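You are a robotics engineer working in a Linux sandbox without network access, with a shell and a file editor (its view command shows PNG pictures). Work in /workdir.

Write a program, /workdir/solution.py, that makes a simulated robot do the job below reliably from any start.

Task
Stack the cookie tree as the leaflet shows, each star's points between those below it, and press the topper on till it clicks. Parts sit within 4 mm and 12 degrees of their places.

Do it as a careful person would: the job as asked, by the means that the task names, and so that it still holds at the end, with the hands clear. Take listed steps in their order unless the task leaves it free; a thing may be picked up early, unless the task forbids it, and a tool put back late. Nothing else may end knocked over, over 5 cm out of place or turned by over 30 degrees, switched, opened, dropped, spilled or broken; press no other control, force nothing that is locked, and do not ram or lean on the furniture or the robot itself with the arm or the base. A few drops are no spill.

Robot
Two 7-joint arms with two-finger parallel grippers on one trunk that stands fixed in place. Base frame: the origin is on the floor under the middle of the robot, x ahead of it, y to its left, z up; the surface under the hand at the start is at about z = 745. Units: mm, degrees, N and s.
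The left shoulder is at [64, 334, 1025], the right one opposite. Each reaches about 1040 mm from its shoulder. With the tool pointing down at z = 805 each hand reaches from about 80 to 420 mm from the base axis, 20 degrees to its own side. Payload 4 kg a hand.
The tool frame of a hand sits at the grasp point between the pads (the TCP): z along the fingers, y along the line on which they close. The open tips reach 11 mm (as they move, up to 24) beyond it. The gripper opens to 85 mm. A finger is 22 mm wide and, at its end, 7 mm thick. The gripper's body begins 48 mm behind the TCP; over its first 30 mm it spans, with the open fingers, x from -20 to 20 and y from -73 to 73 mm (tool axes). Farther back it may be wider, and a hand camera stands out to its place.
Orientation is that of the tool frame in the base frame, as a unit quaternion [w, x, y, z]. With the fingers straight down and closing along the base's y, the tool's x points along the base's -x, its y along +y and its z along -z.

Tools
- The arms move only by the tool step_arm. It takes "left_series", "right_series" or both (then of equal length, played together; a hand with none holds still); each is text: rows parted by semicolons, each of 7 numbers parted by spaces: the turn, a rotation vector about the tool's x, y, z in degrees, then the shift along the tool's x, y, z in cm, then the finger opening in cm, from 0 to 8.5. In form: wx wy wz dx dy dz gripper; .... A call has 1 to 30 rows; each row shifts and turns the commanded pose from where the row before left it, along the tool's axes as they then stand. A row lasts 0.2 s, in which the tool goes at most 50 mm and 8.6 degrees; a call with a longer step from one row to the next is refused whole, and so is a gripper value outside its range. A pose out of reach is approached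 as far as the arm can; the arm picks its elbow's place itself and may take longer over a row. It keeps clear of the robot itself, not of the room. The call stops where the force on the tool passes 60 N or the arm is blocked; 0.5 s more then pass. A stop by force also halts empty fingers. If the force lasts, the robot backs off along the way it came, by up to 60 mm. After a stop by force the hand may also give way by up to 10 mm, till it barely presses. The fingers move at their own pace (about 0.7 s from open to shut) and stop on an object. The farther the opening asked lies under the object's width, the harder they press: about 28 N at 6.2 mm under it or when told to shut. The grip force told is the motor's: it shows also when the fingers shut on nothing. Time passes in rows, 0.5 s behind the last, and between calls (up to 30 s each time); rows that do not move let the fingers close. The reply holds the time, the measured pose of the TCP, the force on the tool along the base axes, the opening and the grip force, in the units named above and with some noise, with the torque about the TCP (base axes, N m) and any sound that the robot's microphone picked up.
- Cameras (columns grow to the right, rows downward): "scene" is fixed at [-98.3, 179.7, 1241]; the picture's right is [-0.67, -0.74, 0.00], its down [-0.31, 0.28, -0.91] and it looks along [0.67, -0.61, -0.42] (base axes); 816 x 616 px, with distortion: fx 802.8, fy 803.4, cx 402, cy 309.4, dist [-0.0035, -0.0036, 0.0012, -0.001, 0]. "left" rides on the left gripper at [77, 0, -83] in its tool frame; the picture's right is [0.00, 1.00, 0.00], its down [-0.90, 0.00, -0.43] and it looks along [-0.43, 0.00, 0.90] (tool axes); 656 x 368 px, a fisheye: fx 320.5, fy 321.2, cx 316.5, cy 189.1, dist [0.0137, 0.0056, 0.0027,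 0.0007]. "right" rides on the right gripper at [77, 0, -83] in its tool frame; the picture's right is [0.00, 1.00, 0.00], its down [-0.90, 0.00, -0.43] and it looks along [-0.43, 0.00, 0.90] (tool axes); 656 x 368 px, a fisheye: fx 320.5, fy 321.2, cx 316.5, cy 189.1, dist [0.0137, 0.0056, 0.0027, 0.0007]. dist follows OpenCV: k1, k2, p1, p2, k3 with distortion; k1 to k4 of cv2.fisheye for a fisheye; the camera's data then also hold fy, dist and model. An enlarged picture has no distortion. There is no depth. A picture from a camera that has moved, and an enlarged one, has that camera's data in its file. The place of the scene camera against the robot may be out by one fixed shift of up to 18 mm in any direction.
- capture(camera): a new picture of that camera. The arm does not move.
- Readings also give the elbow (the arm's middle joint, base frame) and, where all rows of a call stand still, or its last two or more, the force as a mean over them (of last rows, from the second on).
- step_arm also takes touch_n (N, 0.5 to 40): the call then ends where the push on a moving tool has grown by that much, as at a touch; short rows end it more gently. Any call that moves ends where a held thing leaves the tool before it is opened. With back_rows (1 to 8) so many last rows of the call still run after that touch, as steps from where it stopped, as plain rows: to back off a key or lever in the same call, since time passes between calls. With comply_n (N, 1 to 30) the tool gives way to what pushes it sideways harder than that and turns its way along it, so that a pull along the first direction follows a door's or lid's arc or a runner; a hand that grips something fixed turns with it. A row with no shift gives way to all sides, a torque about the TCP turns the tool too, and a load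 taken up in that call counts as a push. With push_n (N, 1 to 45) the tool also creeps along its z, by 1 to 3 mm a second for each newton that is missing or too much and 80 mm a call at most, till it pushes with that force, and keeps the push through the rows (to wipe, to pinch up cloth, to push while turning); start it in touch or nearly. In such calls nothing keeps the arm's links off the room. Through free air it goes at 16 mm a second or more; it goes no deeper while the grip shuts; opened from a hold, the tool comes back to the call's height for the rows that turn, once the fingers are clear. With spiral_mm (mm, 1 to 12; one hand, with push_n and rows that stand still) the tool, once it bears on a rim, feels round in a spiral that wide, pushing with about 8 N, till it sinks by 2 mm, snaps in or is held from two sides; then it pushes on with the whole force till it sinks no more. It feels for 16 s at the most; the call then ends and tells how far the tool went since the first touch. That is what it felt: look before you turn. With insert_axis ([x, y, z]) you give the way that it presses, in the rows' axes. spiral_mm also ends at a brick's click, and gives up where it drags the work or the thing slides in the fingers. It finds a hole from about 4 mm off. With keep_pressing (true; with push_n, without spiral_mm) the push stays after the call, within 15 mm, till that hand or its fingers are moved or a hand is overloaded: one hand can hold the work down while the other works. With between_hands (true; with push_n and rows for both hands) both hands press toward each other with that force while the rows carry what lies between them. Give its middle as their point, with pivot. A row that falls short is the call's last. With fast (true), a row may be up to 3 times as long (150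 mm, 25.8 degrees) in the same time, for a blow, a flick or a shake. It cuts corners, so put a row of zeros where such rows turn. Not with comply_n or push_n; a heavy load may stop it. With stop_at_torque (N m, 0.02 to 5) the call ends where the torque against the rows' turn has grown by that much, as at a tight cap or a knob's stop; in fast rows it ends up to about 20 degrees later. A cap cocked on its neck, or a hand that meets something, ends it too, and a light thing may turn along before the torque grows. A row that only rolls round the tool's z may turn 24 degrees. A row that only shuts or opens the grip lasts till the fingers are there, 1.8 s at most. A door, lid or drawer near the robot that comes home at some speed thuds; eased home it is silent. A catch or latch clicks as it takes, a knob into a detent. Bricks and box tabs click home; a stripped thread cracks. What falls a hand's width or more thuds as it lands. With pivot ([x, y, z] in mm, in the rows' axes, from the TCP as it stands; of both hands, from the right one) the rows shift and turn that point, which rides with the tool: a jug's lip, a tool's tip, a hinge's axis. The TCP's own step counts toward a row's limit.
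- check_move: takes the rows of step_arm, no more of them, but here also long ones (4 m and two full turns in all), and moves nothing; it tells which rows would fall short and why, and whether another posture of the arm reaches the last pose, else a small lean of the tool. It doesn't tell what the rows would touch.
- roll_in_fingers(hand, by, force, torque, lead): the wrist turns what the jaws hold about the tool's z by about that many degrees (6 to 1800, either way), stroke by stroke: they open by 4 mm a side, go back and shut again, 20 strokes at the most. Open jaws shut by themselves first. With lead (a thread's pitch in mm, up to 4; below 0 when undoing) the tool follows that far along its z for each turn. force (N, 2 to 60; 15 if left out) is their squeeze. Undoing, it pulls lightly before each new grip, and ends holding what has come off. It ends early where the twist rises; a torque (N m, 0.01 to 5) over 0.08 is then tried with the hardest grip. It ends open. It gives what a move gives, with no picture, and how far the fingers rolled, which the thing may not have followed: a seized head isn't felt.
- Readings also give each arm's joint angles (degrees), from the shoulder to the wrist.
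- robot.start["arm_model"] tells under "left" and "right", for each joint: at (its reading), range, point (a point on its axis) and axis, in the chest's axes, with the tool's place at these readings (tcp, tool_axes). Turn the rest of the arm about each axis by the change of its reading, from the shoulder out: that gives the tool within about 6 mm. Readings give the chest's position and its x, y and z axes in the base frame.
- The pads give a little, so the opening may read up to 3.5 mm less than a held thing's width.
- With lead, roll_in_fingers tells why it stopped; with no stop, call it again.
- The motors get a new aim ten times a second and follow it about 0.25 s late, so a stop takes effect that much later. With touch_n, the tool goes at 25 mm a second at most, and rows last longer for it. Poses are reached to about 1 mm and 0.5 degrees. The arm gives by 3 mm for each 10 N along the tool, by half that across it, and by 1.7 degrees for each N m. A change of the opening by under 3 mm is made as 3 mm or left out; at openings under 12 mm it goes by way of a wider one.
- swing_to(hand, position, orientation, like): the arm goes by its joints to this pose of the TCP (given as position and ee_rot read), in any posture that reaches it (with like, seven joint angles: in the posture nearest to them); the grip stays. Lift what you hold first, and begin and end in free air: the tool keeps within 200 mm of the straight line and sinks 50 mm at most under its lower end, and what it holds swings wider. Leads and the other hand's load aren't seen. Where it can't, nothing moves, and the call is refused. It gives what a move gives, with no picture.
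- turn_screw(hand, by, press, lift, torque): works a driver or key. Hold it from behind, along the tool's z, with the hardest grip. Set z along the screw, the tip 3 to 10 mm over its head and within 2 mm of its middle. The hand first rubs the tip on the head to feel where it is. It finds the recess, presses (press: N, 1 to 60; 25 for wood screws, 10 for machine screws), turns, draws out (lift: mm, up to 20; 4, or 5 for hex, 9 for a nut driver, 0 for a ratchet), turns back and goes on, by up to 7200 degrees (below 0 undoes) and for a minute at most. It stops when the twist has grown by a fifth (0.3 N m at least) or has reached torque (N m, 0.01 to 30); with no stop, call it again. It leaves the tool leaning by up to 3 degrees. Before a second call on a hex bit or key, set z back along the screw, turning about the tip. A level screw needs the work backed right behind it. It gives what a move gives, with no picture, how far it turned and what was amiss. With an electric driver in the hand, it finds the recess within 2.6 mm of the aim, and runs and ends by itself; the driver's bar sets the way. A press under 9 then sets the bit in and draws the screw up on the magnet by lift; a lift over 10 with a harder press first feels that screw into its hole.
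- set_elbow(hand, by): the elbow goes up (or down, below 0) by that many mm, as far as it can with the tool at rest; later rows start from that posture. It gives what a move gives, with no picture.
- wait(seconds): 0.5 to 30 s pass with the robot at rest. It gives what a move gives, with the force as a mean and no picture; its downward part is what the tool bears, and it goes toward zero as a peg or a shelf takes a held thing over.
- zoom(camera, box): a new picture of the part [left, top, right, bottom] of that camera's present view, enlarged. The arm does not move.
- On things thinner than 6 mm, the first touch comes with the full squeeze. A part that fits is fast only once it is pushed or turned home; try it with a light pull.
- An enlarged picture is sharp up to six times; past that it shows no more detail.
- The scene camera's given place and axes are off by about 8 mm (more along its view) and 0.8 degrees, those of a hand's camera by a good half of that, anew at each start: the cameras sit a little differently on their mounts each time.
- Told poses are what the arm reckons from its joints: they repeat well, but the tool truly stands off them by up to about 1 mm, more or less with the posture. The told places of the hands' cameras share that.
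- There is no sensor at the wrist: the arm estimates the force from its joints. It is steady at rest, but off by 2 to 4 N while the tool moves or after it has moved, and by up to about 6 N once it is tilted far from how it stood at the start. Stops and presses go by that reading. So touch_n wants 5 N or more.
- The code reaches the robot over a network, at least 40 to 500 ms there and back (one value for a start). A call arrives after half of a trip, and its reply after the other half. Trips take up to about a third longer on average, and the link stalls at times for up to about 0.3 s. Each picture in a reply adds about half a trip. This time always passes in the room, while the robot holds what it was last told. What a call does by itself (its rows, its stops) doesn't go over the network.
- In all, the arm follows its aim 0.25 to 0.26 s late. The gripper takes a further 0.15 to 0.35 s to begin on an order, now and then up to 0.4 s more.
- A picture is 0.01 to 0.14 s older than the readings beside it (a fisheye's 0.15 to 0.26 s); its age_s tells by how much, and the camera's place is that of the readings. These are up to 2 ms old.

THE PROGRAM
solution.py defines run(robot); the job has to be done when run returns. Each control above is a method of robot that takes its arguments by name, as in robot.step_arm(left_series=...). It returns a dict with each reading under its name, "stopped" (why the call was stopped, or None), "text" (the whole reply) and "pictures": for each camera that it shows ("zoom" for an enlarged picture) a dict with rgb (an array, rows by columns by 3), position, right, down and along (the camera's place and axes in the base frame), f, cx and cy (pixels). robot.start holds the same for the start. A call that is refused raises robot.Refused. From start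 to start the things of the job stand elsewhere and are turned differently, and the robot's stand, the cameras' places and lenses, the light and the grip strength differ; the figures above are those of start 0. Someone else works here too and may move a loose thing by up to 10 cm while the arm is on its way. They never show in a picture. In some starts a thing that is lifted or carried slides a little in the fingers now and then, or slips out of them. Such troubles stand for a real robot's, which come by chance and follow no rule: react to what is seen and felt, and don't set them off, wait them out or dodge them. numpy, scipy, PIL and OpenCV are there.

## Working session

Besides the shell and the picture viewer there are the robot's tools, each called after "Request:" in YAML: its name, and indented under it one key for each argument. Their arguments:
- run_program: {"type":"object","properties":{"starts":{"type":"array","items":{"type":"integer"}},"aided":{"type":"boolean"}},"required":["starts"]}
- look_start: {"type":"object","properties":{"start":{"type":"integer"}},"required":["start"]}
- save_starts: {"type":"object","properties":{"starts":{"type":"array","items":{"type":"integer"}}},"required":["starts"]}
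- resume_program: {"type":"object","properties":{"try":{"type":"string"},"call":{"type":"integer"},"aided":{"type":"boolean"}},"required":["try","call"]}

Start 0 reads:
time_s: 0.0
left_position: [452.3, -83.2, 1098.8]
left_ee_rot: [0.0, 0.0, 1.0, 0.0]
left_wrist_force: [0.0, 0.0, 0.0]
left_moment: [0.0, 0.0, 0.0]
left_opening: 85.2
left_grip_force: 0.0
left_joint angles: [47.9, 38.1, 4.3, 42.3, -2.7, 99.7, 135.0]
left_elbow: [238.1, 140.9, 1355.9]
right_position: [362.7, -482.0, 1084.2]
right_ee_rot: [-0.001, 0.001, 1.0, 0.0]
right_wrist_force: [0.0, 0.0, 0.0]
right_moment: [0.0, 0.0, 0.0]
right_opening: 85.2
right_grip_force: 0.1
right_joint angles: [-0.1, 3.6, 28.9, 96.2, -1.7, 80.8, -150.9]
right_elbow: [89.1, -336.0, 1445.1]
chest position: [0.1, -0.0, 1024.7]
chest axes: [[1.0, -0.0002, 0.0], [0.0002, 1.0, 0.0], [0.0, 0.0, 1.0]]
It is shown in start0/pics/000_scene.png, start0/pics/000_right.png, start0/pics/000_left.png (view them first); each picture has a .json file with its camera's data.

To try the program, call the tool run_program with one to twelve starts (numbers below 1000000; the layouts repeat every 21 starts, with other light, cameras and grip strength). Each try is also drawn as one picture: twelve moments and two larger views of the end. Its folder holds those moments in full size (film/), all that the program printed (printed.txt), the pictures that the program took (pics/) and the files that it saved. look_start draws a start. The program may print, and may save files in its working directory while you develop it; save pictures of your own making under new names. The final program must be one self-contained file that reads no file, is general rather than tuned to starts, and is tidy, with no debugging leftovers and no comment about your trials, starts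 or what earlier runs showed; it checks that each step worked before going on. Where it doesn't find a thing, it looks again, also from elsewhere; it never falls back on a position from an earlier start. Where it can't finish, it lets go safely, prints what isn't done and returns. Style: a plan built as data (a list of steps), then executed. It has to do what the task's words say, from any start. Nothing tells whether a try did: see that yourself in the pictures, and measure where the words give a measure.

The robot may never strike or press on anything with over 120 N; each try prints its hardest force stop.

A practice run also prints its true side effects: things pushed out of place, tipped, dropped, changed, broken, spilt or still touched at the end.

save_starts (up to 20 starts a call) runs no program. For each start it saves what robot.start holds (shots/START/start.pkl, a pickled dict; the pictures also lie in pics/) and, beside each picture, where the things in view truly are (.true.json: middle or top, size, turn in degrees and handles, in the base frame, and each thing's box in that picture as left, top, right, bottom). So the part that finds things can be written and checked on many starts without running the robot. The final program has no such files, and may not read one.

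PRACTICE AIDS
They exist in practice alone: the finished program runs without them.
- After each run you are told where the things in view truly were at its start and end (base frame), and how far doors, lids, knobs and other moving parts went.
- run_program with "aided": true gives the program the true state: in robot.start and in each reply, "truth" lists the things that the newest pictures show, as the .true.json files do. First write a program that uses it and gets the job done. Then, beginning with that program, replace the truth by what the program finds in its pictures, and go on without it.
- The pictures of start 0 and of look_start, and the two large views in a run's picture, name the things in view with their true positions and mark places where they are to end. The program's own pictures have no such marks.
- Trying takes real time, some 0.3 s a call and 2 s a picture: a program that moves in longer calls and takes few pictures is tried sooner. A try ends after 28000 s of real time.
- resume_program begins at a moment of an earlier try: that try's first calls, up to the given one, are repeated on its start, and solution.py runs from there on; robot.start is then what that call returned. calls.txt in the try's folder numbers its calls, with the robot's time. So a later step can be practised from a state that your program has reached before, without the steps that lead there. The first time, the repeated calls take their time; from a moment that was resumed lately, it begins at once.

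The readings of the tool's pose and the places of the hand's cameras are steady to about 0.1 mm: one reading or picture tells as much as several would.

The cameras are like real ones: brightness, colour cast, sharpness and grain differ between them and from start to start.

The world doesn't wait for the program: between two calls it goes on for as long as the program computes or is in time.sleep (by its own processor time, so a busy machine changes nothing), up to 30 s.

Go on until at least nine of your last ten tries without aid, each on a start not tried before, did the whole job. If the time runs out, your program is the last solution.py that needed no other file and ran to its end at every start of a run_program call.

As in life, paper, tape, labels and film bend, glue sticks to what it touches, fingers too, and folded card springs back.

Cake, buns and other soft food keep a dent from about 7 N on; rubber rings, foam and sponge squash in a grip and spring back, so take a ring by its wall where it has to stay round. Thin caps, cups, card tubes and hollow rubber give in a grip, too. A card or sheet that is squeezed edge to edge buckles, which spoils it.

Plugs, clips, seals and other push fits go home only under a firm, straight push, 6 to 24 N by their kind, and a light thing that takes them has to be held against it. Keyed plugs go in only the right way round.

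```bash
cd /workdir; ls -laR . | head -50; cat start0/pics/*.json
```

```text
.:
total 16
drwxr-xr-x  4 agent agent 4096 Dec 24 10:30 .
drwxr-xr-x 22 root  root  4096 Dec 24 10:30 ..
drwxr-xr-x  2 agent agent 4096 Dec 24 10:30 pics
drwxr-xr-x  3 agent agent 4096 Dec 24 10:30 start0

./pics:
total 8
drwxr-xr-x 2 agent agent 4096 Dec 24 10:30 .
drwxr-xr-x 4 agent agent 4096 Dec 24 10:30 ..

./start0:
total 12
drwxr-xr-x 3 agent agent 4096 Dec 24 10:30 .
drwxr-xr-x 4 agent agent 4096 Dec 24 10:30 ..
drwxr-xr-x 2 agent agent 4096 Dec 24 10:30 pics

./start0/pics:
total 1424
drwxr-xr-x 2 agent agent   4096 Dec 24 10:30 .
drwxr-xr-x 3 agent agent   4096 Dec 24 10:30 ..
-rw-r--r-- 1 agent agent    267 Jan  1  1970 000_left.json
-rw-r--r-- 1 agent agent 351024 Jan  1  1970 000_left.png
-rw-r--r-- 1 agent agent    269 Jan  1  1970 000_right.json
-rw-r--r-- 1 agent agent 311973 Jan  1  1970 000_right.png
-rw-r--r-- 1 agent agent    275 Jan  1  1970 000_scene.json
-rw-r--r-- 1 agent agent 768543 Jan  1  1970 000_scene.png
{"position": [376.2, -83.8, 1182.7], "right": [0.0007, 1.0, 0.0009], "down": [0.9034, -0.001, 0.4288], "along": [0.4288, 0.0005, -0.9034], "f": 320.5, "cx": 316.5, "cy": 189.1, "fy": 321.2, "dist": [0.0137, 0.0056, 0.0027, 0.0007], "model": "fisheye", "age_s": 0.222}{"position": [285.9, -481.8, 1168.3], "right": [0.004, 1.0, 0.0003], "down": [0.9035, -0.0038, 0.4285], "along": [0.4285, -0.0015, -0.9035], "f": 320.5, "cx": 316.5, "cy": 189.1, "fy": 321.2, "dist": [0.0137, 0.0056, 0.0027, 0.0007], "model": "fisheye", "age_s": 0.236}{"position": [-98.3, 179.7, 1241.0], "right": [-0.6741, -0.7386, 0.0], "down": [-0.3117, 0.2845, -0.9066], "along": [0.6696, -0.6111, -0.422], "f": 802.8, "cx": 402.0, "cy": 309.4, "fy": 803.4, "dist": [-0.0035, -0.0036, 0.0012, -0.001,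 0], "model": "radial", "age_s": 0.076}
```

View /workdir/start0/pics/000_scene.png

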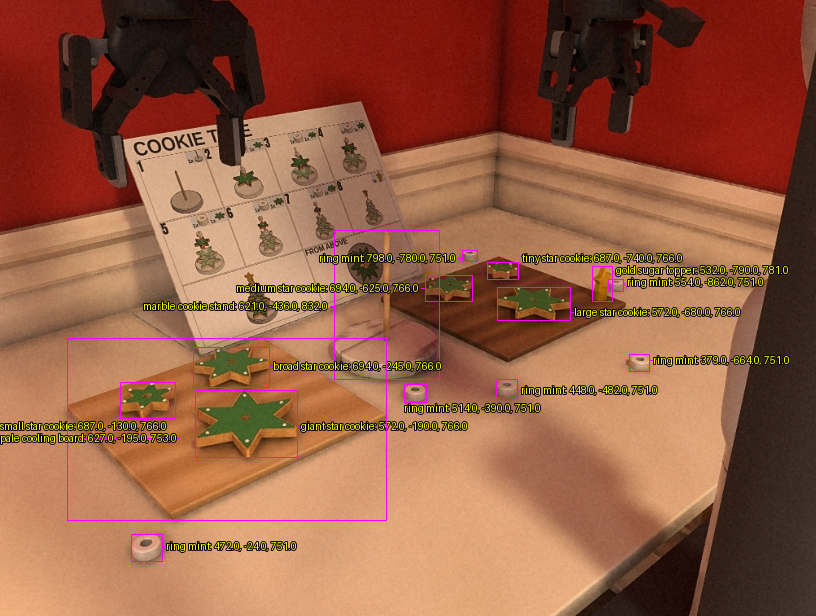

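View /workdir/start0/pics/000_right.png

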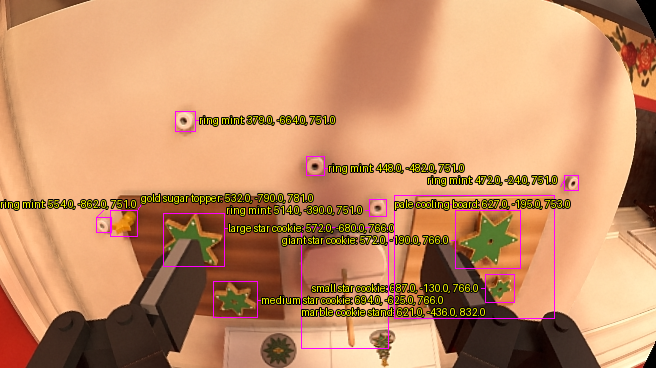

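View /workdir/start0/pics/000_left.png

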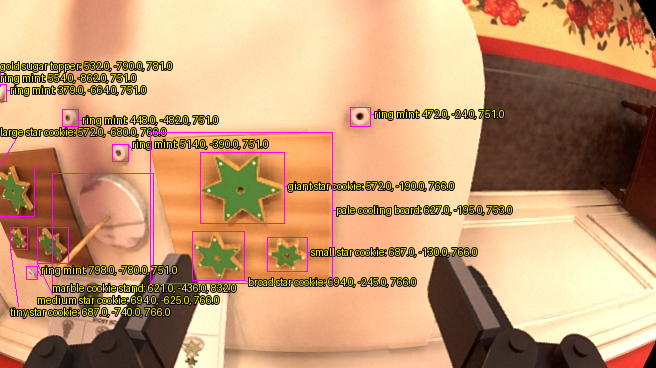

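Request:
save_starts:
  starts: [0,1,2,3,4,5,6,7,8,9,10,11,12,13,14,15,16,17,18,19]

```text
shots/0: start.pkl, pics/000_scene.true.json, pics/000_right.true.json, pics/000_left.true.json
shots/1: start.pkl, pics/000_scene.true.json, pics/000_right.true.json, pics/000_left.true.json
shots/2: start.pkl, pics/000_scene.true.json, pics/000_right.true.json, pics/000_left.true.json
shots/3: start.pkl, pics/000_scene.true.json, pics/000_right.true.json, pics/000_left.true.json
shots/4: start.pkl, pics/000_scene.true.json, pics/000_right.true.json, pics/000_left.true.json
shots/5: start.pkl, pics/000_scene.true.json, pics/000_right.true.json, pics/000_left.true.json
shots/6: start.pkl, pics/000_scene.true.json, pics/000_right.true.json, pics/000_left.true.json
shots/7: start.pkl, pics/000_scene.true.json, pics/000_right.true.json, pics/000_left.true.json
shots/8: start.pkl, pics/000_scene.true.json, pics/000_right.true.json, pics/000_left.true.json
shots/9: start.pkl, pics/000_scene.true.json, pics/000_right.true.json, pics/000_left.true.json
shots/10: start.pkl, pics/000_scene.true.json, pics/000_right.true.json, pics/000_left.true.json
shots/11: start.pkl, pics/000_scene.true.json, pics/000_right.true.json, pics/000_left.true.json
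shots/12: start.pkl, pics/000_scene.true.json, pics/000_right.true.json, pics/000_left.true.json
shots/13: start.pkl, pics/000_scene.true.json, pics/000_right.true.json, pics/000_left.true.json
shots/14: start.pkl, pics/000_scene.true.json, pics/000_right.true.json, pics/000_left.true.json
shots/15: start.pkl, pics/000_scene.true.json, pics/000_right.true.json, pics/000_left.true.json
shots/16: start.pkl, pics/000_scene.true.json, pics/000_right.true.json, pics/000_left.true.json
shots/17: start.pkl, pics/000_scene.true.json, pics/000_right.true.json, pics/000_left.true.json
shots/18: start.pkl, pics/000_scene.true.json, pics/000_right.true.json, pics/000_left.true.json
shots/19: start.pkl, pics/000_scene.true.json, pics/000_right.true.json, pics/000_left.true.json
```

```bash
cd /workdir; ls -R shots | head -40; cat shots/0/pics/*scene.true.json; nproc; free -g; python3 -c "import cv2, numpy, scipy; print(cv2.__version__, numpy.__version__, scipy.__version__)"; python3 --version; pip list 2>/dev/null
```

```text
shots:
0
1
10
11
12
13
14
15
16
17
18
19
2
3
4
5
6
7
8
9

shots/0:
pics
start.pkl

shots/0/pics:
000_left.json
000_left.png
000_left.true.json
000_right.json
000_right.png
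000_right.true.json
000_scene.json
000_scene.png
000_scene.true.json

shots/1:
pics
start.pkl
{"time_s": 0.0, "things": [{"name": "marble cookie stand", "centre": [621.0, -436.0, 832.0], "size": [140.0, 140.0, 174.0], "yaw": 2.0, "tilt": 0, "foot_top_z": [745.0, 919.0], "box": [334, 230, 439, 379]}, {"name": "giant star cookie", "centre": [572.0, -190.0, 766.0], "size": [125.0, 110.0, 11.0], "yaw": -90.0, "tilt": 0, "foot_top_z": [761.0, 772.0], "box": [195, 390, 297, 457]}, {"name": "ring mint", "centre": [514.0, -390.0, 751.0], "size": [25.0, 25.0, 12.0], "yaw": 92.0, "tilt": 0, "foot_top_z": [745.0, 757.0], "box": [404, 384, 426, 402]}, {"name": "large star cookie", "centre": [572.0, -680.0, 766.0], "size": [110.0, 97.0, 11.0], "yaw": -77.0, "tilt": 0, "foot_top_z": [761.0, 772.0], "box": [497, 287, 570, 320]}, {"name": "ring mint", "centre": [448.0, -482.0, 751.0], "size": [25.0, 25.0, 12.0], "yaw": 142.0, "tilt": 0, "foot_top_z": [745.0, 757.0], "box": [496, 379, 517, 397]}, {"name": "broad star cookie", "centre": [694.0, -245.0, 766.0], "size": [95.0, 84.0, 11.0], "yaw": -64.0, "tilt": 0, "foot_top_z": [761.0, 772.0], "box": [193, 347, 269, 387]}, {"name": "ring mint", "centre": [472.0, -24.0, 751.0], "size": [25.0, 25.0, 12.0], "yaw": 108.0, "tilt": 0, "foot_top_z": [745.0, 757.0], "box": [131, 534, 162, 561]}, {"name": "medium star cookie", "centre": [694.0, -625.0, 766.0], "size": [80.0, 71.0, 11.0], "yaw": -51.0, "tilt": 0, "foot_top_z": [761.0, 772.0], "box": [425, 275, 472, 301]}, {"name": "ring mint", "centre": [554.0, -862.0, 751.0], "size": [25.0, 25.0, 12.0], "yaw": -73.0, "tilt": 0, "foot_top_z": [745.0, 757.0], "box": [608, 279, 623, 291]}, {"name": "small star cookie", "centre": [687.0, -130.0, 766.0], "size": [65.0, 58.0, 11.0], "yaw": -38.0, "tilt":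 0, "foot_top_z": [761.0, 772.0], "box": [120, 382, 175, 418]}, {"name": "ring mint", "centre": [379.0, -664.0, 751.0], "size": [25.0, 25.0, 12.0], "yaw": 99.0, "tilt": 0, "foot_top_z": [745.0, 757.0], "box": [629, 354, 649, 371]}, {"name": "tiny star cookie", "centre": [687.0, -740.0, 766.0], "size": [52.0, 47.0, 11.0], "yaw": -25.0, "tilt": 0, "foot_top_z": [761.0, 772.0], "box": [487, 262, 518, 279]}, {"name": "ring mint", "centre": [798.0, -780.0, 751.0], "size": [25.0, 25.0, 12.0], "yaw": -16.0, "tilt": 0, "foot_top_z": [745.0, 757.0], "box": [462, 250, 477, 261]}, {"name": "gold sugar topper", "centre": [532.0, -790.0, 781.0], "size": [40.0, 21.0, 52.0], "yaw": -90.0, "tilt": 0, "foot_top_z": [755.0, 807.0], "box": [592, 266, 612, 301]}, {"name": "pale cooling board", "centre": [627.0, -195.0, 753.0], "size": [270.0, 260.0, 16.0], "yaw": -90.0, "tilt": 0, "foot_top_z": [745.0, 761.0], "box": [67, 338, 386, 520]}]}2
               total        used        free      shared  buff/cache   available
Mem:               3           0           3           0           0           3
Swap:              0           0           0
4.12.0 2.3.5 1.16.1
Python 3.13.15
```

```bash
cd /workdir; cat > show.py <<'E'
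import json,sys,glob
for s in range(21):
    T={}
    out=[]
    for c in ['scene','left','right']:
        try: d=json.load(open(f'shots/{s}/pics/000_{c}.true.json'))
        except: continue
        for t in d['things']:
            k=(t['name'],tuple(t['centre']))
            T.setdefault(k,[t,''])[1]+=c[0]
    print('==',s)
    for k,(t,c) in sorted(T.items()):
        print('  ',t['name'],t['centre'],t['size'],t['yaw'],t['tilt'],t['foot_top_z'],c, {a:b for a,b in t.items() if a not in('name','centre','size','yaw','tilt','foot_top_z','box')} or '')
E
python3 show.py | head -130
python3 - <<'E'
import pickle
d=pickle.load(open('shots/0/start.pkl','rb'))
for k,v in d.items():
    if k=='pictures':
        print({c:{a:(b.shape if a=='rgb' else b) for a,b in p.items()} for c,p in v.items()})
    else: print(k,repr(v))
E
```

```text
== 0
   broad star cookie [694.0, -245.0, 766.0] [95.0, 84.0, 11.0] -64.0 0 [761.0, 772.0] slr 
   giant star cookie [572.0, -190.0, 766.0] [125.0, 110.0, 11.0] -90.0 0 [761.0, 772.0] slr 
   gold sugar topper [532.0, -790.0, 781.0] [40.0, 21.0, 52.0] -90.0 0 [755.0, 807.0] slr 
   large star cookie [572.0, -680.0, 766.0] [110.0, 97.0, 11.0] -77.0 0 [761.0, 772.0] slr 
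   marble cookie stand [621.0, -436.0, 832.0] [140.0, 140.0, 174.0] 2.0 0 [745.0, 919.0] slr 
   medium star cookie [694.0, -625.0, 766.0] [80.0, 71.0, 11.0] -51.0 0 [761.0, 772.0] slr 
   pale cooling board [627.0, -195.0, 753.0] [270.0, 260.0, 16.0] -90.0 0 [745.0, 761.0] slr 
   ring mint [379.0, -664.0, 751.0] [25.0, 25.0, 12.0] 99.0 0 [745.0, 757.0] slr 
   ring mint [448.0, -482.0, 751.0] [25.0, 25.0, 12.0] 142.0 0 [745.0, 757.0] slr 
   ring mint [472.0, -24.0, 751.0] [25.0, 25.0, 12.0] 108.0 0 [745.0, 757.0] slr 
   ring mint [514.0, -390.0, 751.0] [25.0, 25.0, 12.0] 92.0 0 [745.0, 757.0] slr 
   ring mint [554.0, -862.0, 751.0] [25.0, 25.0, 12.0] -73.0 0 [745.0, 757.0] slr 
   ring mint [798.0, -780.0, 751.0] [25.0, 25.0, 12.0] -16.0 0 [745.0, 757.0] slr 
   small star cookie [687.0, -130.0, 766.0] [65.0, 58.0, 11.0] -38.0 0 [761.0, 772.0] slr 
   tiny star cookie [687.0, -740.0, 766.0] [52.0, 47.0, 11.0] -25.0 0 [761.0, 772.0] slr 
== 1
   broad star cookie [694.0, -245.0, 766.0] [95.0, 84.0, 11.0] -64.0 0 [761.0, 772.0] slr 
   dark cooling board [578.0, -712.0, 753.0] [270.0, 260.0, 16.0] -79.0 0 [745.0, 761.0] slr 
   giant star cookie [572.0, -190.0, 766.0] [125.0, 110.0, 11.0] -90.0 0 [761.0, 772.0] slr 
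   gold sugar topper [495.0, -864.0, 781.0] [40.0, 21.0, 52.0] 50.0 0 [755.0, 807.0] slr 
   large star cookie [525.0, -727.0, 766.0] [110.0, 97.0, 11.0] -66.0 0 [761.0, 772.0] slr 
   marble cookie stand [506.0, -446.0, 832.0] [140.0, 140.0, 174.0] -177.0 0 [745.0, 919.0] slr 
   medium star cookie [635.0, -650.0, 766.0] [80.0, 71.0, 11.0] -40.0 0 [761.0, 772.0] slr 
   pale cooling board [627.0, -195.0, 753.0] [270.0, 260.0, 16.0] -90.0 0 [745.0, 761.0] slr 
   ring mint [488.0, -13.0, 751.0] [25.0, 25.0, 12.0] 111.0 0 [745.0, 757.0] slr 
   ring mint [541.0, -619.0, 761.0] [25.0, 25.0, 12.0] -126.0 0 [755.0, 767.0] slr 
   ring mint [647.0, -392.0, 751.0] [25.0, 25.0, 12.0] 50.0 0 [745.0, 757.0] slr 
   ring mint [663.0, -336.0, 758.0] [25.0, 25.0, 12.0] -2.0 40 [745.0, 771.0] slr 
   ring mint [712.0, -376.0, 751.0] [25.0, 25.0, 12.0] 131.0 0 [745.0, 757.0] slr 
   ring mint [720.0, -463.0, 751.0] [25.0, 25.0, 12.0] 69.0 0 [745.0, 757.0] slr 
   small star cookie [687.0, -130.0, 766.0] [65.0, 58.0, 11.0] -38.0 0 [761.0, 772.0] slr 
   tiny star cookie [649.0, -764.0, 766.0] [52.0, 47.0, 11.0] -14.0 0 [761.0, 772.0] slr 
== 2
   broad star cookie [697.0, -247.0, 766.0] [95.0, 84.0, 11.0] -64.0 0 [761.0, 772.0] slr 
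   dark cooling board [541.0, -676.0, 753.0] [270.0, 260.0, 16.0] -90.0 0 [745.0, 761.0] slr 
   giant star cookie [576.0, -191.0, 766.0] [125.0, 110.0, 11.0] -90.0 0 [761.0, 772.0] slr 
   gold sugar topper [438.0, -803.0, 781.0] [40.0, 21.0, 52.0] -77.0 0 [755.0, 807.0] slr 
   large star cookie [486.0, -681.0, 766.0] [110.0, 97.0, 11.0] -77.0 0 [761.0, 772.0] slr 
   marble cookie stand [588.0, -424.0, 832.0] [140.0, 140.0, 174.0] -88.0 0 [745.0, 919.0] slr 
   medium star cookie [608.0, -626.0, 766.0] [80.0, 71.0, 11.0] -51.0 0 [761.0, 772.0] slr 
   pale cooling board [631.0, -196.0, 753.0] [270.0, 260.0, 16.0] -90.0 0 [745.0, 761.0] slr 
   ring mint [393.0, -224.0, 751.0] [25.0, 25.0, 12.0] 169.0 0 [745.0, 757.0] slr 
   ring mint [451.0, -479.0, 751.0] [25.0, 25.0, 12.0] -138.0 0 [745.0, 757.0] slr 
   ring mint [470.0, -383.0, 751.0] [25.0, 25.0, 12.0] 46.0 0 [745.0, 757.0] slr 
   ring mint [648.0, -805.0, 761.0] [25.0, 25.0, 12.0] -160.0 0 [755.0, 767.0] slr 
   ring mint [707.0, -475.0, 751.0] [25.0, 25.0, 12.0] -52.0 0 [745.0, 757.0] slr 
   ring mint [794.0, -22.0, 751.0] [25.0, 25.0, 12.0] 144.0 0 [745.0, 757.0] slr 
   small star cookie [691.0, -131.0, 766.0] [65.0, 58.0, 11.0] -38.0 0 [761.0, 772.0] slr 
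   tiny star cookie [601.0, -741.0, 766.0] [52.0, 47.0, 11.0] -25.0 0 [761.0, 772.0] slr 
== 3
   broad star cookie [694.0, -245.0, 766.0] [95.0, 84.0, 11.0] -64.0 0 [761.0, 772.0] slr 
   dark cooling board [627.0, -675.0, 753.0] [270.0, 260.0, 16.0] -90.0 0 [745.0, 761.0] slr 
   giant star cookie [572.0, -190.0, 766.0] [125.0, 110.0, 11.0] -90.0 0 [761.0, 772.0] slr 
   gold sugar topper [522.0, -785.0, 781.0] [40.0, 21.0, 52.0] -172.0 0 [755.0, 807.0] slr 
   large star cookie [572.0, -680.0, 766.0] [110.0, 97.0, 11.0] -77.0 0 [761.0, 772.0] slr 
   marble cookie stand [549.0, -434.0, 832.0] [140.0, 140.0, 174.0] -96.0 0 [745.0, 919.0] slr 
   medium star cookie [694.0, -625.0, 766.0] [80.0, 71.0, 11.0] -51.0 0 [761.0, 772.0] slr 
   pale cooling board [627.0, -195.0, 753.0] [270.0, 260.0, 16.0] -90.0 0 [745.0, 761.0] slr 
   ring mint [396.0, -404.0, 751.0] [25.0, 25.0, 12.0] 100.0 0 [745.0, 757.0] slr 
   ring mint [399.0, -556.0, 751.0] [25.0, 25.0, 12.0] 91.0 0 [745.0, 757.0] slr 
   ring mint [449.0, -242.0, 751.0] [25.0, 25.0, 12.0] -170.0 0 [745.0, 757.0] slr 
   ring mint [488.0, -16.0, 751.0] [25.0, 25.0, 12.0] -149.0 0 [745.0, 757.0] slr 
   ring mint [622.0, -817.0, 757.0] [25.0, 25.0, 12.0] -154.0 37 [742.0, 772.0] slr 
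   ring mint [664.0, -503.0, 751.0] [25.0, 25.0, 12.0] 7.0 0 [745.0, 757.0] slr 
   small star cookie [687.0, -130.0, 766.0] [65.0, 58.0, 11.0] -38.0 0 [761.0, 772.0] slr 
   tiny star cookie [687.0, -740.0, 766.0] [52.0, 47.0, 11.0] -25.0 0 [761.0, 772.0] slr 
== 4
   broad star cookie [694.0, -295.0, 766.0] [95.0, 84.0, 11.0] -64.0 0 [761.0, 772.0] slr 
   giant star cookie [572.0, -240.0, 766.0] [125.0, 110.0, 11.0] -90.0 0 [761.0, 772.0] slr 
   gold sugar topper [522.0, -874.0, 781.0] [40.0, 21.0, 52.0] -89.0 0 [755.0, 807.0] slr 
   large star cookie [561.0, -764.0, 766.0] [110.0, 97.0, 11.0] -76.0 0 [761.0, 772.0] slr 
   marble cookie stand [562.0, -495.0, 832.0] [140.0, 140.0, 174.0] -98.0 0 [745.0, 919.0] slr 
   medium star cookie [682.0, -707.0, 766.0] [80.0, 71.0, 11.0] -50.0 0 [761.0, 772.0] slr 
   pale cooling board [627.0, -245.0, 753.0] [270.0, 260.0, 16.0] -90.0 0 [745.0, 761.0] slr 
   ring mint [442.0, -134.0, 751.0] [25.0, 25.0, 12.0] 125.0 0 [745.0, 757.0] slr 
   ring mint [448.0, -532.0, 751.0] [25.0, 25.0, 12.0] 102.0 0 [745.0, 757.0] slr 
   ring mint [450.0, -346.0, 751.0] [25.0, 25.0, 12.0] 0.0 0 [745.0, 757.0] slr 
   ring mint [546.0, -135.0, 761.0] [25.0, 25.0, 12.0] -98.0 0 [755.0, 767.0] slr 
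   ring mint [723.0, -429.0, 751.0] [25.0, 25.0, 12.0] 126.0 0 [745.0, 757.0] slr 
   ring mint [792.0, -751.0, 751.0] [25.0, 25.0, 12.0] -69.0 0 [745.0, 757.0] slr 
   small star cookie [687.0, -180.0, 766.0] [65.0, 58.0, 11.0] -38.0 0 [761.0, 772.0] slr 
   tiny star cookie [677.0, -822.0, 766.0] [52.0, 47.0, 11.0] -24.0 0 [761.0, 772.0] slr 
== 5
   broad star cookie [641.0, -250.0, 766.0] [95.0, 84.0, 11.0] -75.0 0 [761.0, 772.0] slr 
   dark cooling board [613.0, -681.0, 753.0] [270.0, 260.0, 16.0] -90.0 0 [745.0, 761.0] slr 
   giant star cookie [532.0, -173.0, 766.0] [125.0, 110.0, 11.0] -101.0 0 [761.0, 772.0] slr 
   gold sugar topper [518.0, -796.0, 781.0] [40.0, 21.0, 52.0] -90.0 0 [755.0, 807.0] slr 
   large star cookie [558.0, -686.0, 766.0] [110.0, 97.0, 11.0] -77.0 0 [761.0, 772.0] slr 
   marble cookie stand [623.0, -434.0, 832.0] [140.0, 140.0, 174.0] -91.0 0 [745.0, 919.0] slr 
   medium star cookie [680.0, -631.0, 766.0] [80.0, 71.0, 11.0] -51.0 0 [761.0, 772.0] slr 
   pale cooling board [585.0, -188.0, 753.0] [270.0, 260.0, 16.0] -101.0 0 [745.0, 761.0] slr 
   ring mint [375.0, -451.0, 751.0] [25.0, 25.0, 12.0] 179.0 0 [745.0, 757.0] slr 
   ring mint [442.0, -831.0, 751.0] [25.0, 25.0, 12.0] -110.0 0 [745.0, 757.0] slr 
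   ring mint [509.0, -29.0, 758.0] [25.0, 25.0, 12.0] -17.0 54 [741.0, 775.0] slr 
   ring mint [515.0, -490.0, 751.0] [25.0, 25.0, 12.0] -6.0 0 [745.0, 757.0] slr 
   ring mint [555.0, -565.0, 761.0] [25.0, 25.0, 12.0] -149.0 0 [755.0, 767.0] slr 
   ring mint [754.0, -861.0, 751.0] [25.0, 25.0, 12.0] -118.0 0 [745.0, 757.0] slr 
   small star cookie [656.0, -135.0, 766.0] [65.0, 58.0, 11.0] -49.0 0 [761.0, 772.0] slr 
   tiny star cookie [673.0, -746.0, 766.0] [52.0, 47.0, 11.0] -25.0 0 [761.0, 772.0] slr 
== 6
   broad star cookie [694.0, -245.0, 766.0] [95.0, 84.0, 11.0] -64.0 0 [761.0, 772.0] slr 
   giant star cookie [572.0, -190.0, 766.0] [125.0, 110.0, 11.0] -90.0 0 [761.0, 772.0] slr 
   gold sugar topper [532.0, -790.0, 781.0] [40.0, 21.0, 52.0] -90.0 0 [755.0, 807.0] slr 
   large star cookie [572.0, -680.0, 766.0] [110.0, 97.0, 11.0] -77.0 0 [761.0, 772.0] slr 
   marble cookie stand [677.0, -444.0, 832.0] [140.0, 140.0, 174.0] 176.0 0 [745.0, 919.0] slr 
   medium star cookie [694.0, -625.0, 766.0] [80.0, 71.0, 11.0] -51.0 0 [761.0, 772.0] slr 
   pale cooling board [627.0, -195.0, 753.0] [270.0, 260.0, 16.0] -90.0 0 [745.0, 761.0] slr 
   ring mint [389.0, -396.0, 751.0] [25.0, 25.0, 12.0] 12.0 0 [745.0, 757.0] slr 
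   ring mint [452.0, -467.0, 751.0] [25.0, 25.0, 12.0] 133.0 0 [745.0, 757.0] slr 
   ring mint [533.0, -860.0, 751.0] [25.0, 25.0, 12.0] 78.0 0 [745.0, 757.0] slr 
   ring mint [545.0, -392.0, 751.0] [25.0, 25.0, 12.0] 115.0 0 [745.0, 757.0] slr 
   ring mint [670.0, -829.0, 751.0] [25.0, 25.0, 12.0] -50.0 0 [745.0, 757.0] slr 
   ring mint [732.0, -36.0, 751.0] [25.0, 25.0, 12.0] -132.0 0 [745.0, 757.0] slr 
   small star cookie [687.0, -130.0, 766.0] [65.0, 58.0, 11.0] -38.0 0 [761.0, 772.0] slr 
   tiny star cookie [687.0, -740.0, 766.0] [52.0, 47.0, 11.0] -25.0 0 [761.0, 772.0] slr 
== 7
   broad star cookie [673.0, -351.0, 766.0] [95.0, 84.0, 11.0] -65.0 0 [761.0, 772.0] slr 
   giant star cookie [552.0, -294.0, 766.0] [125.0, 110.0, 11.0] -91.0 0 [761.0, 772.0] slr 
   gold sugar topper [455.0, -918.0, 781.0] [40.0, 21.0, 52.0] 139.0 0 [755.0, 807.0] slr 
   large star cookie [532.0, -820.0, 766.0] [110.0, 97.0, 11.0] -88.0 0 [761.0, 772.0] slr 
   marble cookie stand [550.0, -533.0, 832.0] [140.0, 140.0, 174.0] -92.0 0 [745.0, 919.0] slr 
   medium star cookie [662.0, -790.0, 766.0] [80.0, 71.0, 11.0] -62.0 0 [761.0, 772.0] slr 
   pale cooling board [607.0, -300.0, 753.0] [270.0, 260.0, 16.0] -91.0 0 [745.0, 761.0] slr 
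   ring mint [428.0, -622.0, 751.0] [25.0, 25.0, 12.0] 124.0 0 [745.0, 757.0] slr 
   ring mint [531.0, -704.0, 761.0] [25.0, 25.0, 12.0] 83.0 0 [755.0, 767.0] slr 
   ring mint [675.0, -696.0, 756.0] [25.0, 25.0, 12.0] -27.0 31 [743.0, 770.0] slr 
   ring mint [688.0, -580.0, 751.0] [25.0, 25.0, 12.0] -86.0 0 [745.0, 757.0] slr 
   ring mint [692.0, -494.0, 751.0] [25.0, 25.0, 12.0] -108.0 0 [745.0, 757.0] slr 
   ring mint [768.0, -126.0, 751.0] [25.0, 25.0, 12.0] 3.0 0 [745.0, 757.0] slr 
stopped None
text 'time_s: 0.0\nleft_position: [452.3, -83.2, 1098.8]\nleft_ee_rot: [0.0, 0.0, 1.0, 0.0]\nleft_wrist_force: [0.0, 0.0, 0.0]\nleft_moment: [0.0, 0.0, 0.0]\nleft_opening: 85.2\nleft_grip_force: 0.0\nleft_joint angles: [47.9, 38.1, 4.3, 42.3, -2.7, 99.7, 135.0]\nleft_elbow: [238.1, 140.9, 1355.9]\nright_position: [362.7, -482.0, 1084.2]\nright_ee_rot: [-0.001, 0.001, 1.0, 0.0]\nright_wrist_force: [0.0, 0.0, 0.0]\nright_moment: [0.0, 0.0, 0.0]\nright_opening: 85.2\nright_grip_force: 0.1\nright_joint angles: [-0.1, 3.6, 28.9, 96.2, -1.7, 80.8, -150.9]\nright_elbow: [89.1, -336.0, 1445.1]\nchest position: [0.1, -0.0, 1024.7]\nchest axes: [[1.0, -0.0002, 0.0], [0.0002, 1.0, 0.0], [0.0, 0.0, 1.0]]'
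time_s 0.0
left_position [452.3, -83.2, 1098.8]
left_ee_rot [0.0, 0.0, 1.0, 0.0]
left_wrist_force [0.0, 0.0, 0.0]
left_moment [0.0, 0.0, 0.0]
left_opening 85.2
left_grip_force 0.0
left_joint angles [47.9, 38.1, 4.3, 42.3, -2.7, 99.7, 135.0]
left_elbow [238.1, 140.9, 1355.9]
right_position [362.7, -482.0, 1084.2]
right_ee_rot [-0.001, 0.001, 1.0, 0.0]
right_wrist_force [0.0, 0.0, 0.0]
right_moment [0.0, 0.0, 0.0]
right_opening 85.2
right_grip_force 0.1
right_joint angles [-0.1, 3.6, 28.9, 96.2, -1.7, 80.8, -150.9]
right_elbow [89.1, -336.0, 1445.1]
chest position [0.1, -0.0, 1024.7]
chest axes [[1.0, -0.0002, 0.0], [0.0002, 1.0, 0.0], [0.0, 0.0, 1.0]]
{'scene': {'position': array([ -98.3,  179.7, 1241. ]), 'right': array([-0.6741, -0.7386,  0.    ]), 'down': array([-0.3117,  0.2845, -0.9066]), 'along': array([ 0.6696, -0.6111, -0.422 ]), 'f': 802.8, 'cx': 402.0, 'cy': 309.4, 'fy': 803.4, 'dist': array([-0.0035, -0.0036,  0.0012, -0.001 ,  0.    ]), 'model': 'radial', 'age_s': 0.076, 'rgb': (616, 816, 3)}, 'right': {'position': array([ 285.9, -481.8, 1168.3]), 'right': array([4.e-03, 1.e+00, 3.e-04]), 'down': array([ 0.9035, -0.0038,  0.4285]), 'along': array([ 0.4285, -0.0015, -0.9035]), 'f': 320.5, 'cx': 316.5, 'cy': 189.1, 'fy': 321.2, 'dist': array([0.0137, 0.0056, 0.0027, 0.0007]), 'model': 'fisheye', 'age_s': 0.236, 'rgb': (368, 656, 3)}, 'left': {'position': array([ 376.2,  -83.8, 1182.7]), 'right': array([7.e-04, 1.e+00, 9.e-04]), 'down': array([ 0.9034, -0.001 ,  0.4288]), 'along': array([ 4.288e-01,  5.000e-04, -9.034e-01]), 'f': 320.5, 'cx': 316.5, 'cy': 189.1, 'fy': 321.2, 'dist': array([0.0137, 0.0056, 0.0027, 0.0007]), 'model': 'fisheye', 'age_s': 0.222, 'rgb': (368, 656, 3)}}
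arm_model {'left': {'at': [47.92, 38.05, 4.3, 42.31, -2.72, 99.73, 134.97], 'range': [[-175.0, 175.0], [-126.0, 126.0], [-175.0, 175.0], [2.0, 145.0], [-175.0, 175.0], [-117.0, 117.0], [-175.0, 175.0]], 'point': [[60.0, 330.0, -128.4], [64.0, 333.6, 0.0], [155.6, 241.6, 165.7], [238.1, 140.8, 331.0], [378.9, -8.9, 365.9], [452.6, -82.9, 383.7], [452.4, -83.0, 216.3]], 'axis': [[0.0, 0.0, -1.0], [0.7422, 0.6702, 0.0], [0.4131, -0.4575, 0.7875], [0.7006, 0.7121, 0.0462], [0.6971, -0.6968, 0.1686], [0.707, 0.7072, -0.0005], [-0.0007, -0.0001, -1.0]], 'slides': [False, False, False, False, False, False, False], 'tcp': [452.3, -83.0, 74.2], 'tool_axes': [[-1.0, -0.0007, 0.0007], [-0.0007, 1.0, -0.0001], [-0.0007, -0.0001, -1.0]]}, 'right': {'at': [-0.14, 3.55, 28.85, 96.16, -1.68, 80.77, -150.91], 'range': [[-175.0, 175.0], [-126.0, 126.0], [-175.0, 175.0], [2.0, 145.0], [-175.0, 175.0], [-117.0, 117.0], [-175.0, 175.0]], 'point': [[60.0, -330.0, -128.4], [60.0, -335.4, 0.0], [73.0, -341.8, 210.0], [89.1, -336.2, 419.8], [271.7, -431.1, 386.0], [363.0, -482.0, 368.9], [362.9, -481.9, 201.5]], 'axis': [[0.0, 0.0, 1.0], [0.0025, 1.0, 0.0], [-0.0619, 0.0002, -0.9981], [0.4838, 0.8747, -0.0299], [-0.8613, 0.4819, 0.1611], [0.4881, 0.8728, -0.001], [0.0012, 0.0005, 1.0]], 'slides': [False, False, False, False, False, False, False], 'tcp': [362.8, -482.0, 59.4], 'tool_axes': [[-1.0, 0.0022, 0.0012], [0.0022, 1.0, -0.0005], [-0.0012, -0.0005, -1.0]]}}Traceback (most recent call last):
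  File "/workdir/show.py", line 13, in <module>
    print('  ',t['name'],t['centre'],t['size'],t['yaw'],t['tilt'],t['foot_top_z'],c, {a:b for a,b in t.items() if a not in('name','centre','size','yaw','tilt','foot_top_z','box')} or '')
    ~~~~~^^^^^^^^^^^^^^^^^^^^^^^^^^^^^^^^^^^^^^^^^^^^^^^^^^^^^^^^^^^^^^^^^^^^^^^^^^^^^^^^^^^^^^^^^^^^^^^^^^^^^^^^^^^^^^^^^^^^^^^^^^^^^^^^^^^^^^^^^^^^^^^^^^^^^^^^^^^^^^^^^^^^^^^^^^^^^^^^^
BrokenPipeError: [Errno 32] Broken pipe
```

```bash
cd /workdir; python3 - <<'E'
import cv2,numpy as np
for j in range(2):
    ims=[cv2.resize(cv2.imread(f'shots/{s}/pics/000_scene.png'),(612,462),interpolation=cv2.INTER_AREA) for s in range(j*9,j*9+9)]
    cv2.imwrite(f'pics/m{j}.png',np.vstack([np.hstack(ims[i*3:i*3+3]) for i in range(3)]))
E
```

```text
(no output)
```

View /workdir/pics/m0.png

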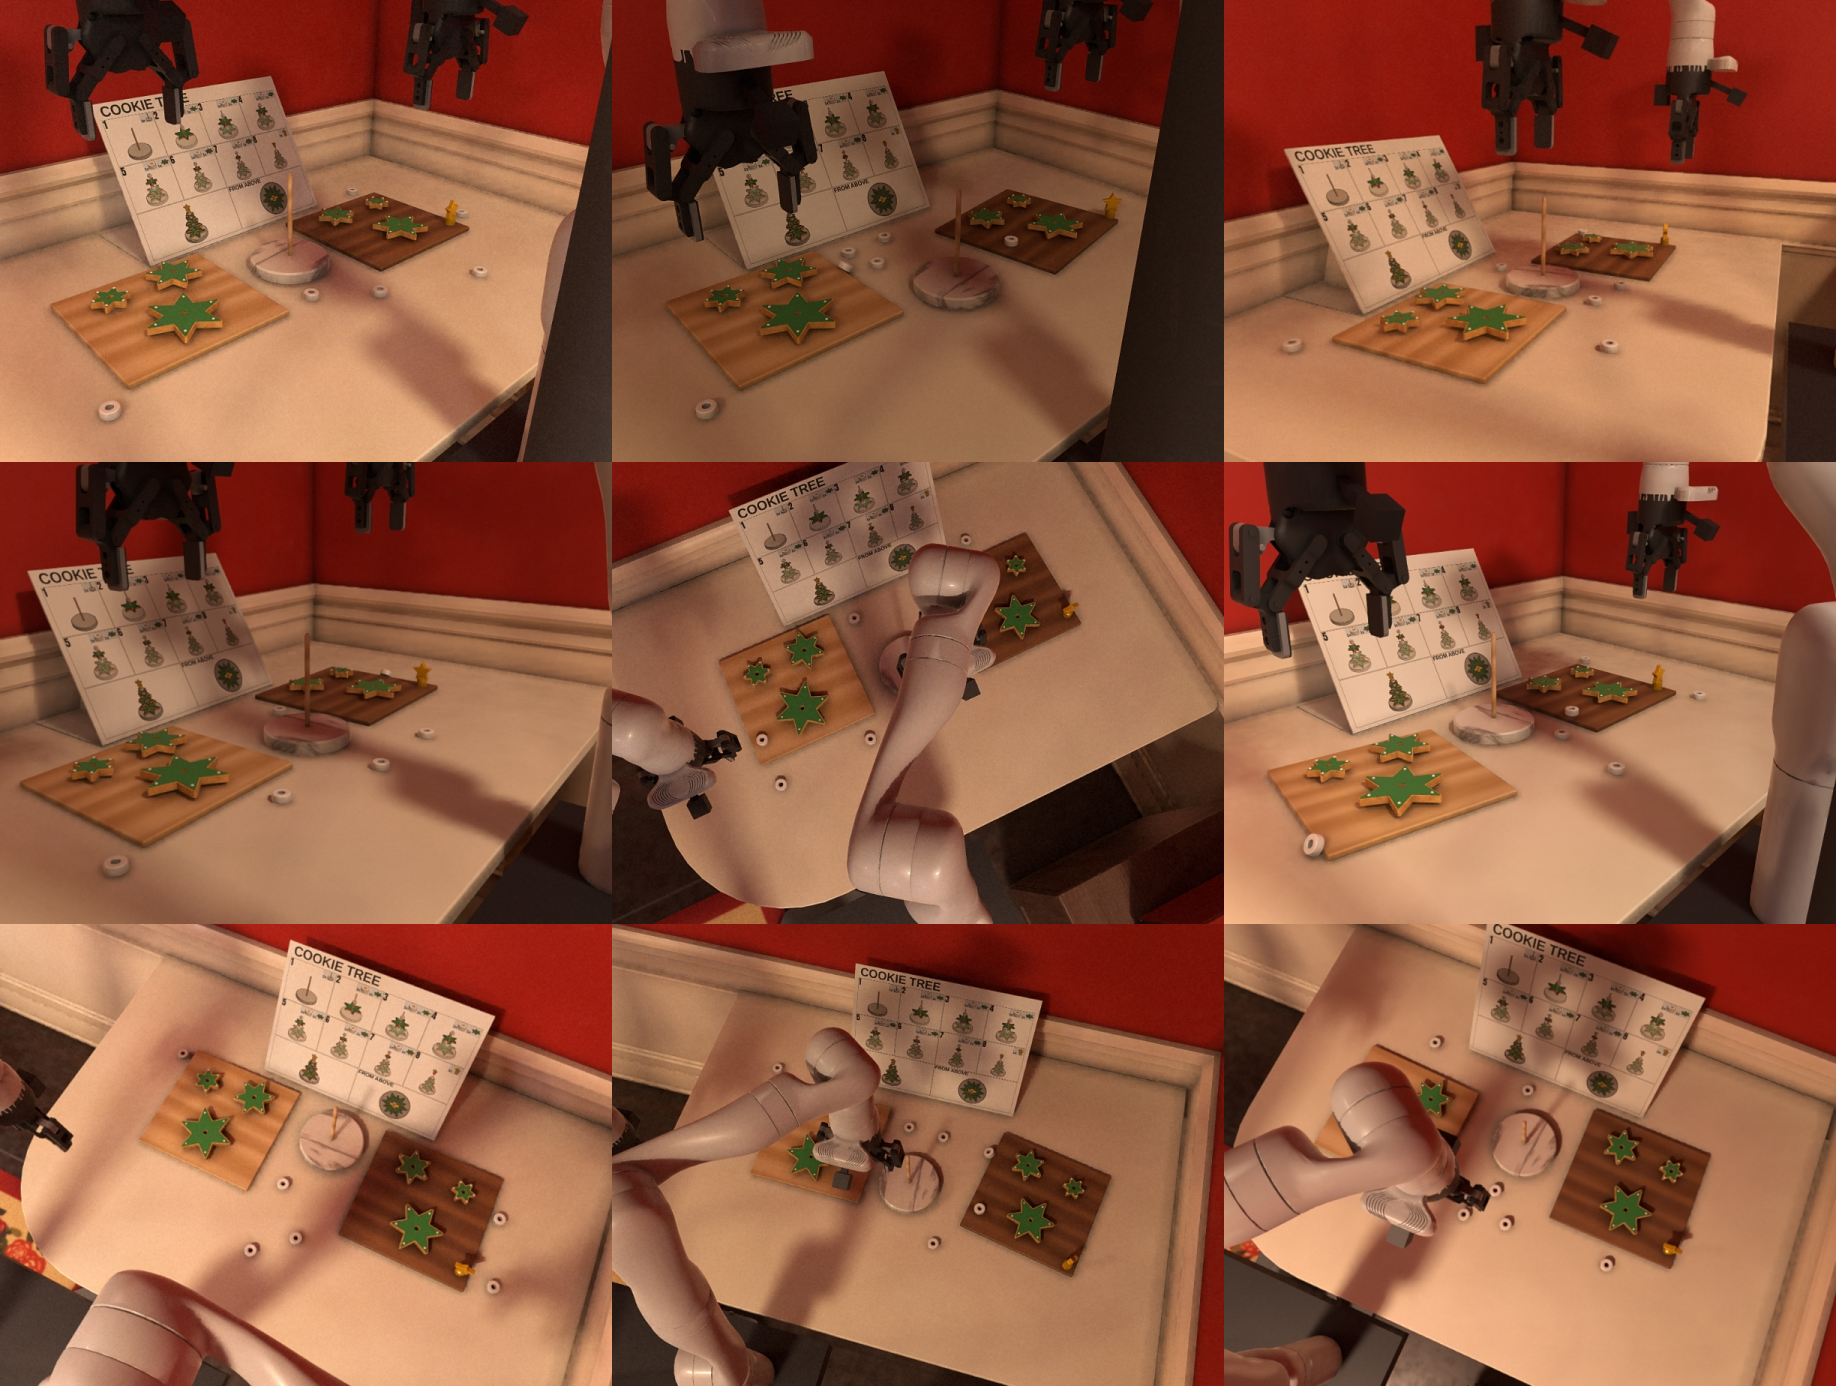

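Request:
save_starts:
  starts: [20,21,22,23,24,25,26,27,28,29,30,31,32,33,34,35,36,37,38,39]

```text
shots/20: start.pkl, pics/000_scene.true.json, pics/000_right.true.json, pics/000_left.true.json
shots/21: start.pkl, pics/000_scene.true.json, pics/000_right.true.json, pics/000_left.true.json
shots/22: start.pkl, pics/000_scene.true.json, pics/000_right.true.json, pics/000_left.true.json
shots/23: start.pkl, pics/000_scene.true.json, pics/000_right.true.json, pics/000_left.true.json
shots/24: start.pkl, pics/000_scene.true.json, pics/000_right.true.json, pics/000_left.true.json
shots/25: start.pkl, pics/000_scene.true.json, pics/000_right.true.json, pics/000_left.true.json
shots/26: start.pkl, pics/000_scene.true.json, pics/000_right.true.json, pics/000_left.true.json
shots/27: start.pkl, pics/000_scene.true.json, pics/000_right.true.json, pics/000_left.true.json
shots/28: start.pkl, pics/000_scene.true.json, pics/000_right.true.json, pics/000_left.true.json
shots/29: start.pkl, pics/000_scene.true.json, pics/000_right.true.json, pics/000_left.true.json
shots/30: start.pkl, pics/000_scene.true.json, pics/000_right.true.json, pics/000_left.true.json
shots/31: start.pkl, pics/000_scene.true.json, pics/000_right.true.json, pics/000_left.true.json
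shots/32: start.pkl, pics/000_scene.true.json, pics/000_right.true.json, pics/000_left.true.json
shots/33: start.pkl, pics/000_scene.true.json, pics/000_right.true.json, pics/000_left.true.json
shots/34: start.pkl, pics/000_scene.true.json, pics/000_right.true.json, pics/000_left.true.json
shots/35: start.pkl, pics/000_scene.true.json, pics/000_right.true.json, pics/000_left.true.json
shots/36: start.pkl, pics/000_scene.true.json, pics/000_right.true.json, pics/000_left.true.json
shots/37: start.pkl, pics/000_scene.true.json, pics/000_right.true.json, pics/000_left.true.json
shots/38: start.pkl, pics/000_scene.true.json, pics/000_right.true.json, pics/000_left.true.json
shots/39: start.pkl, pics/000_scene.true.json, pics/000_right.true.json, pics/000_left.true.json
```

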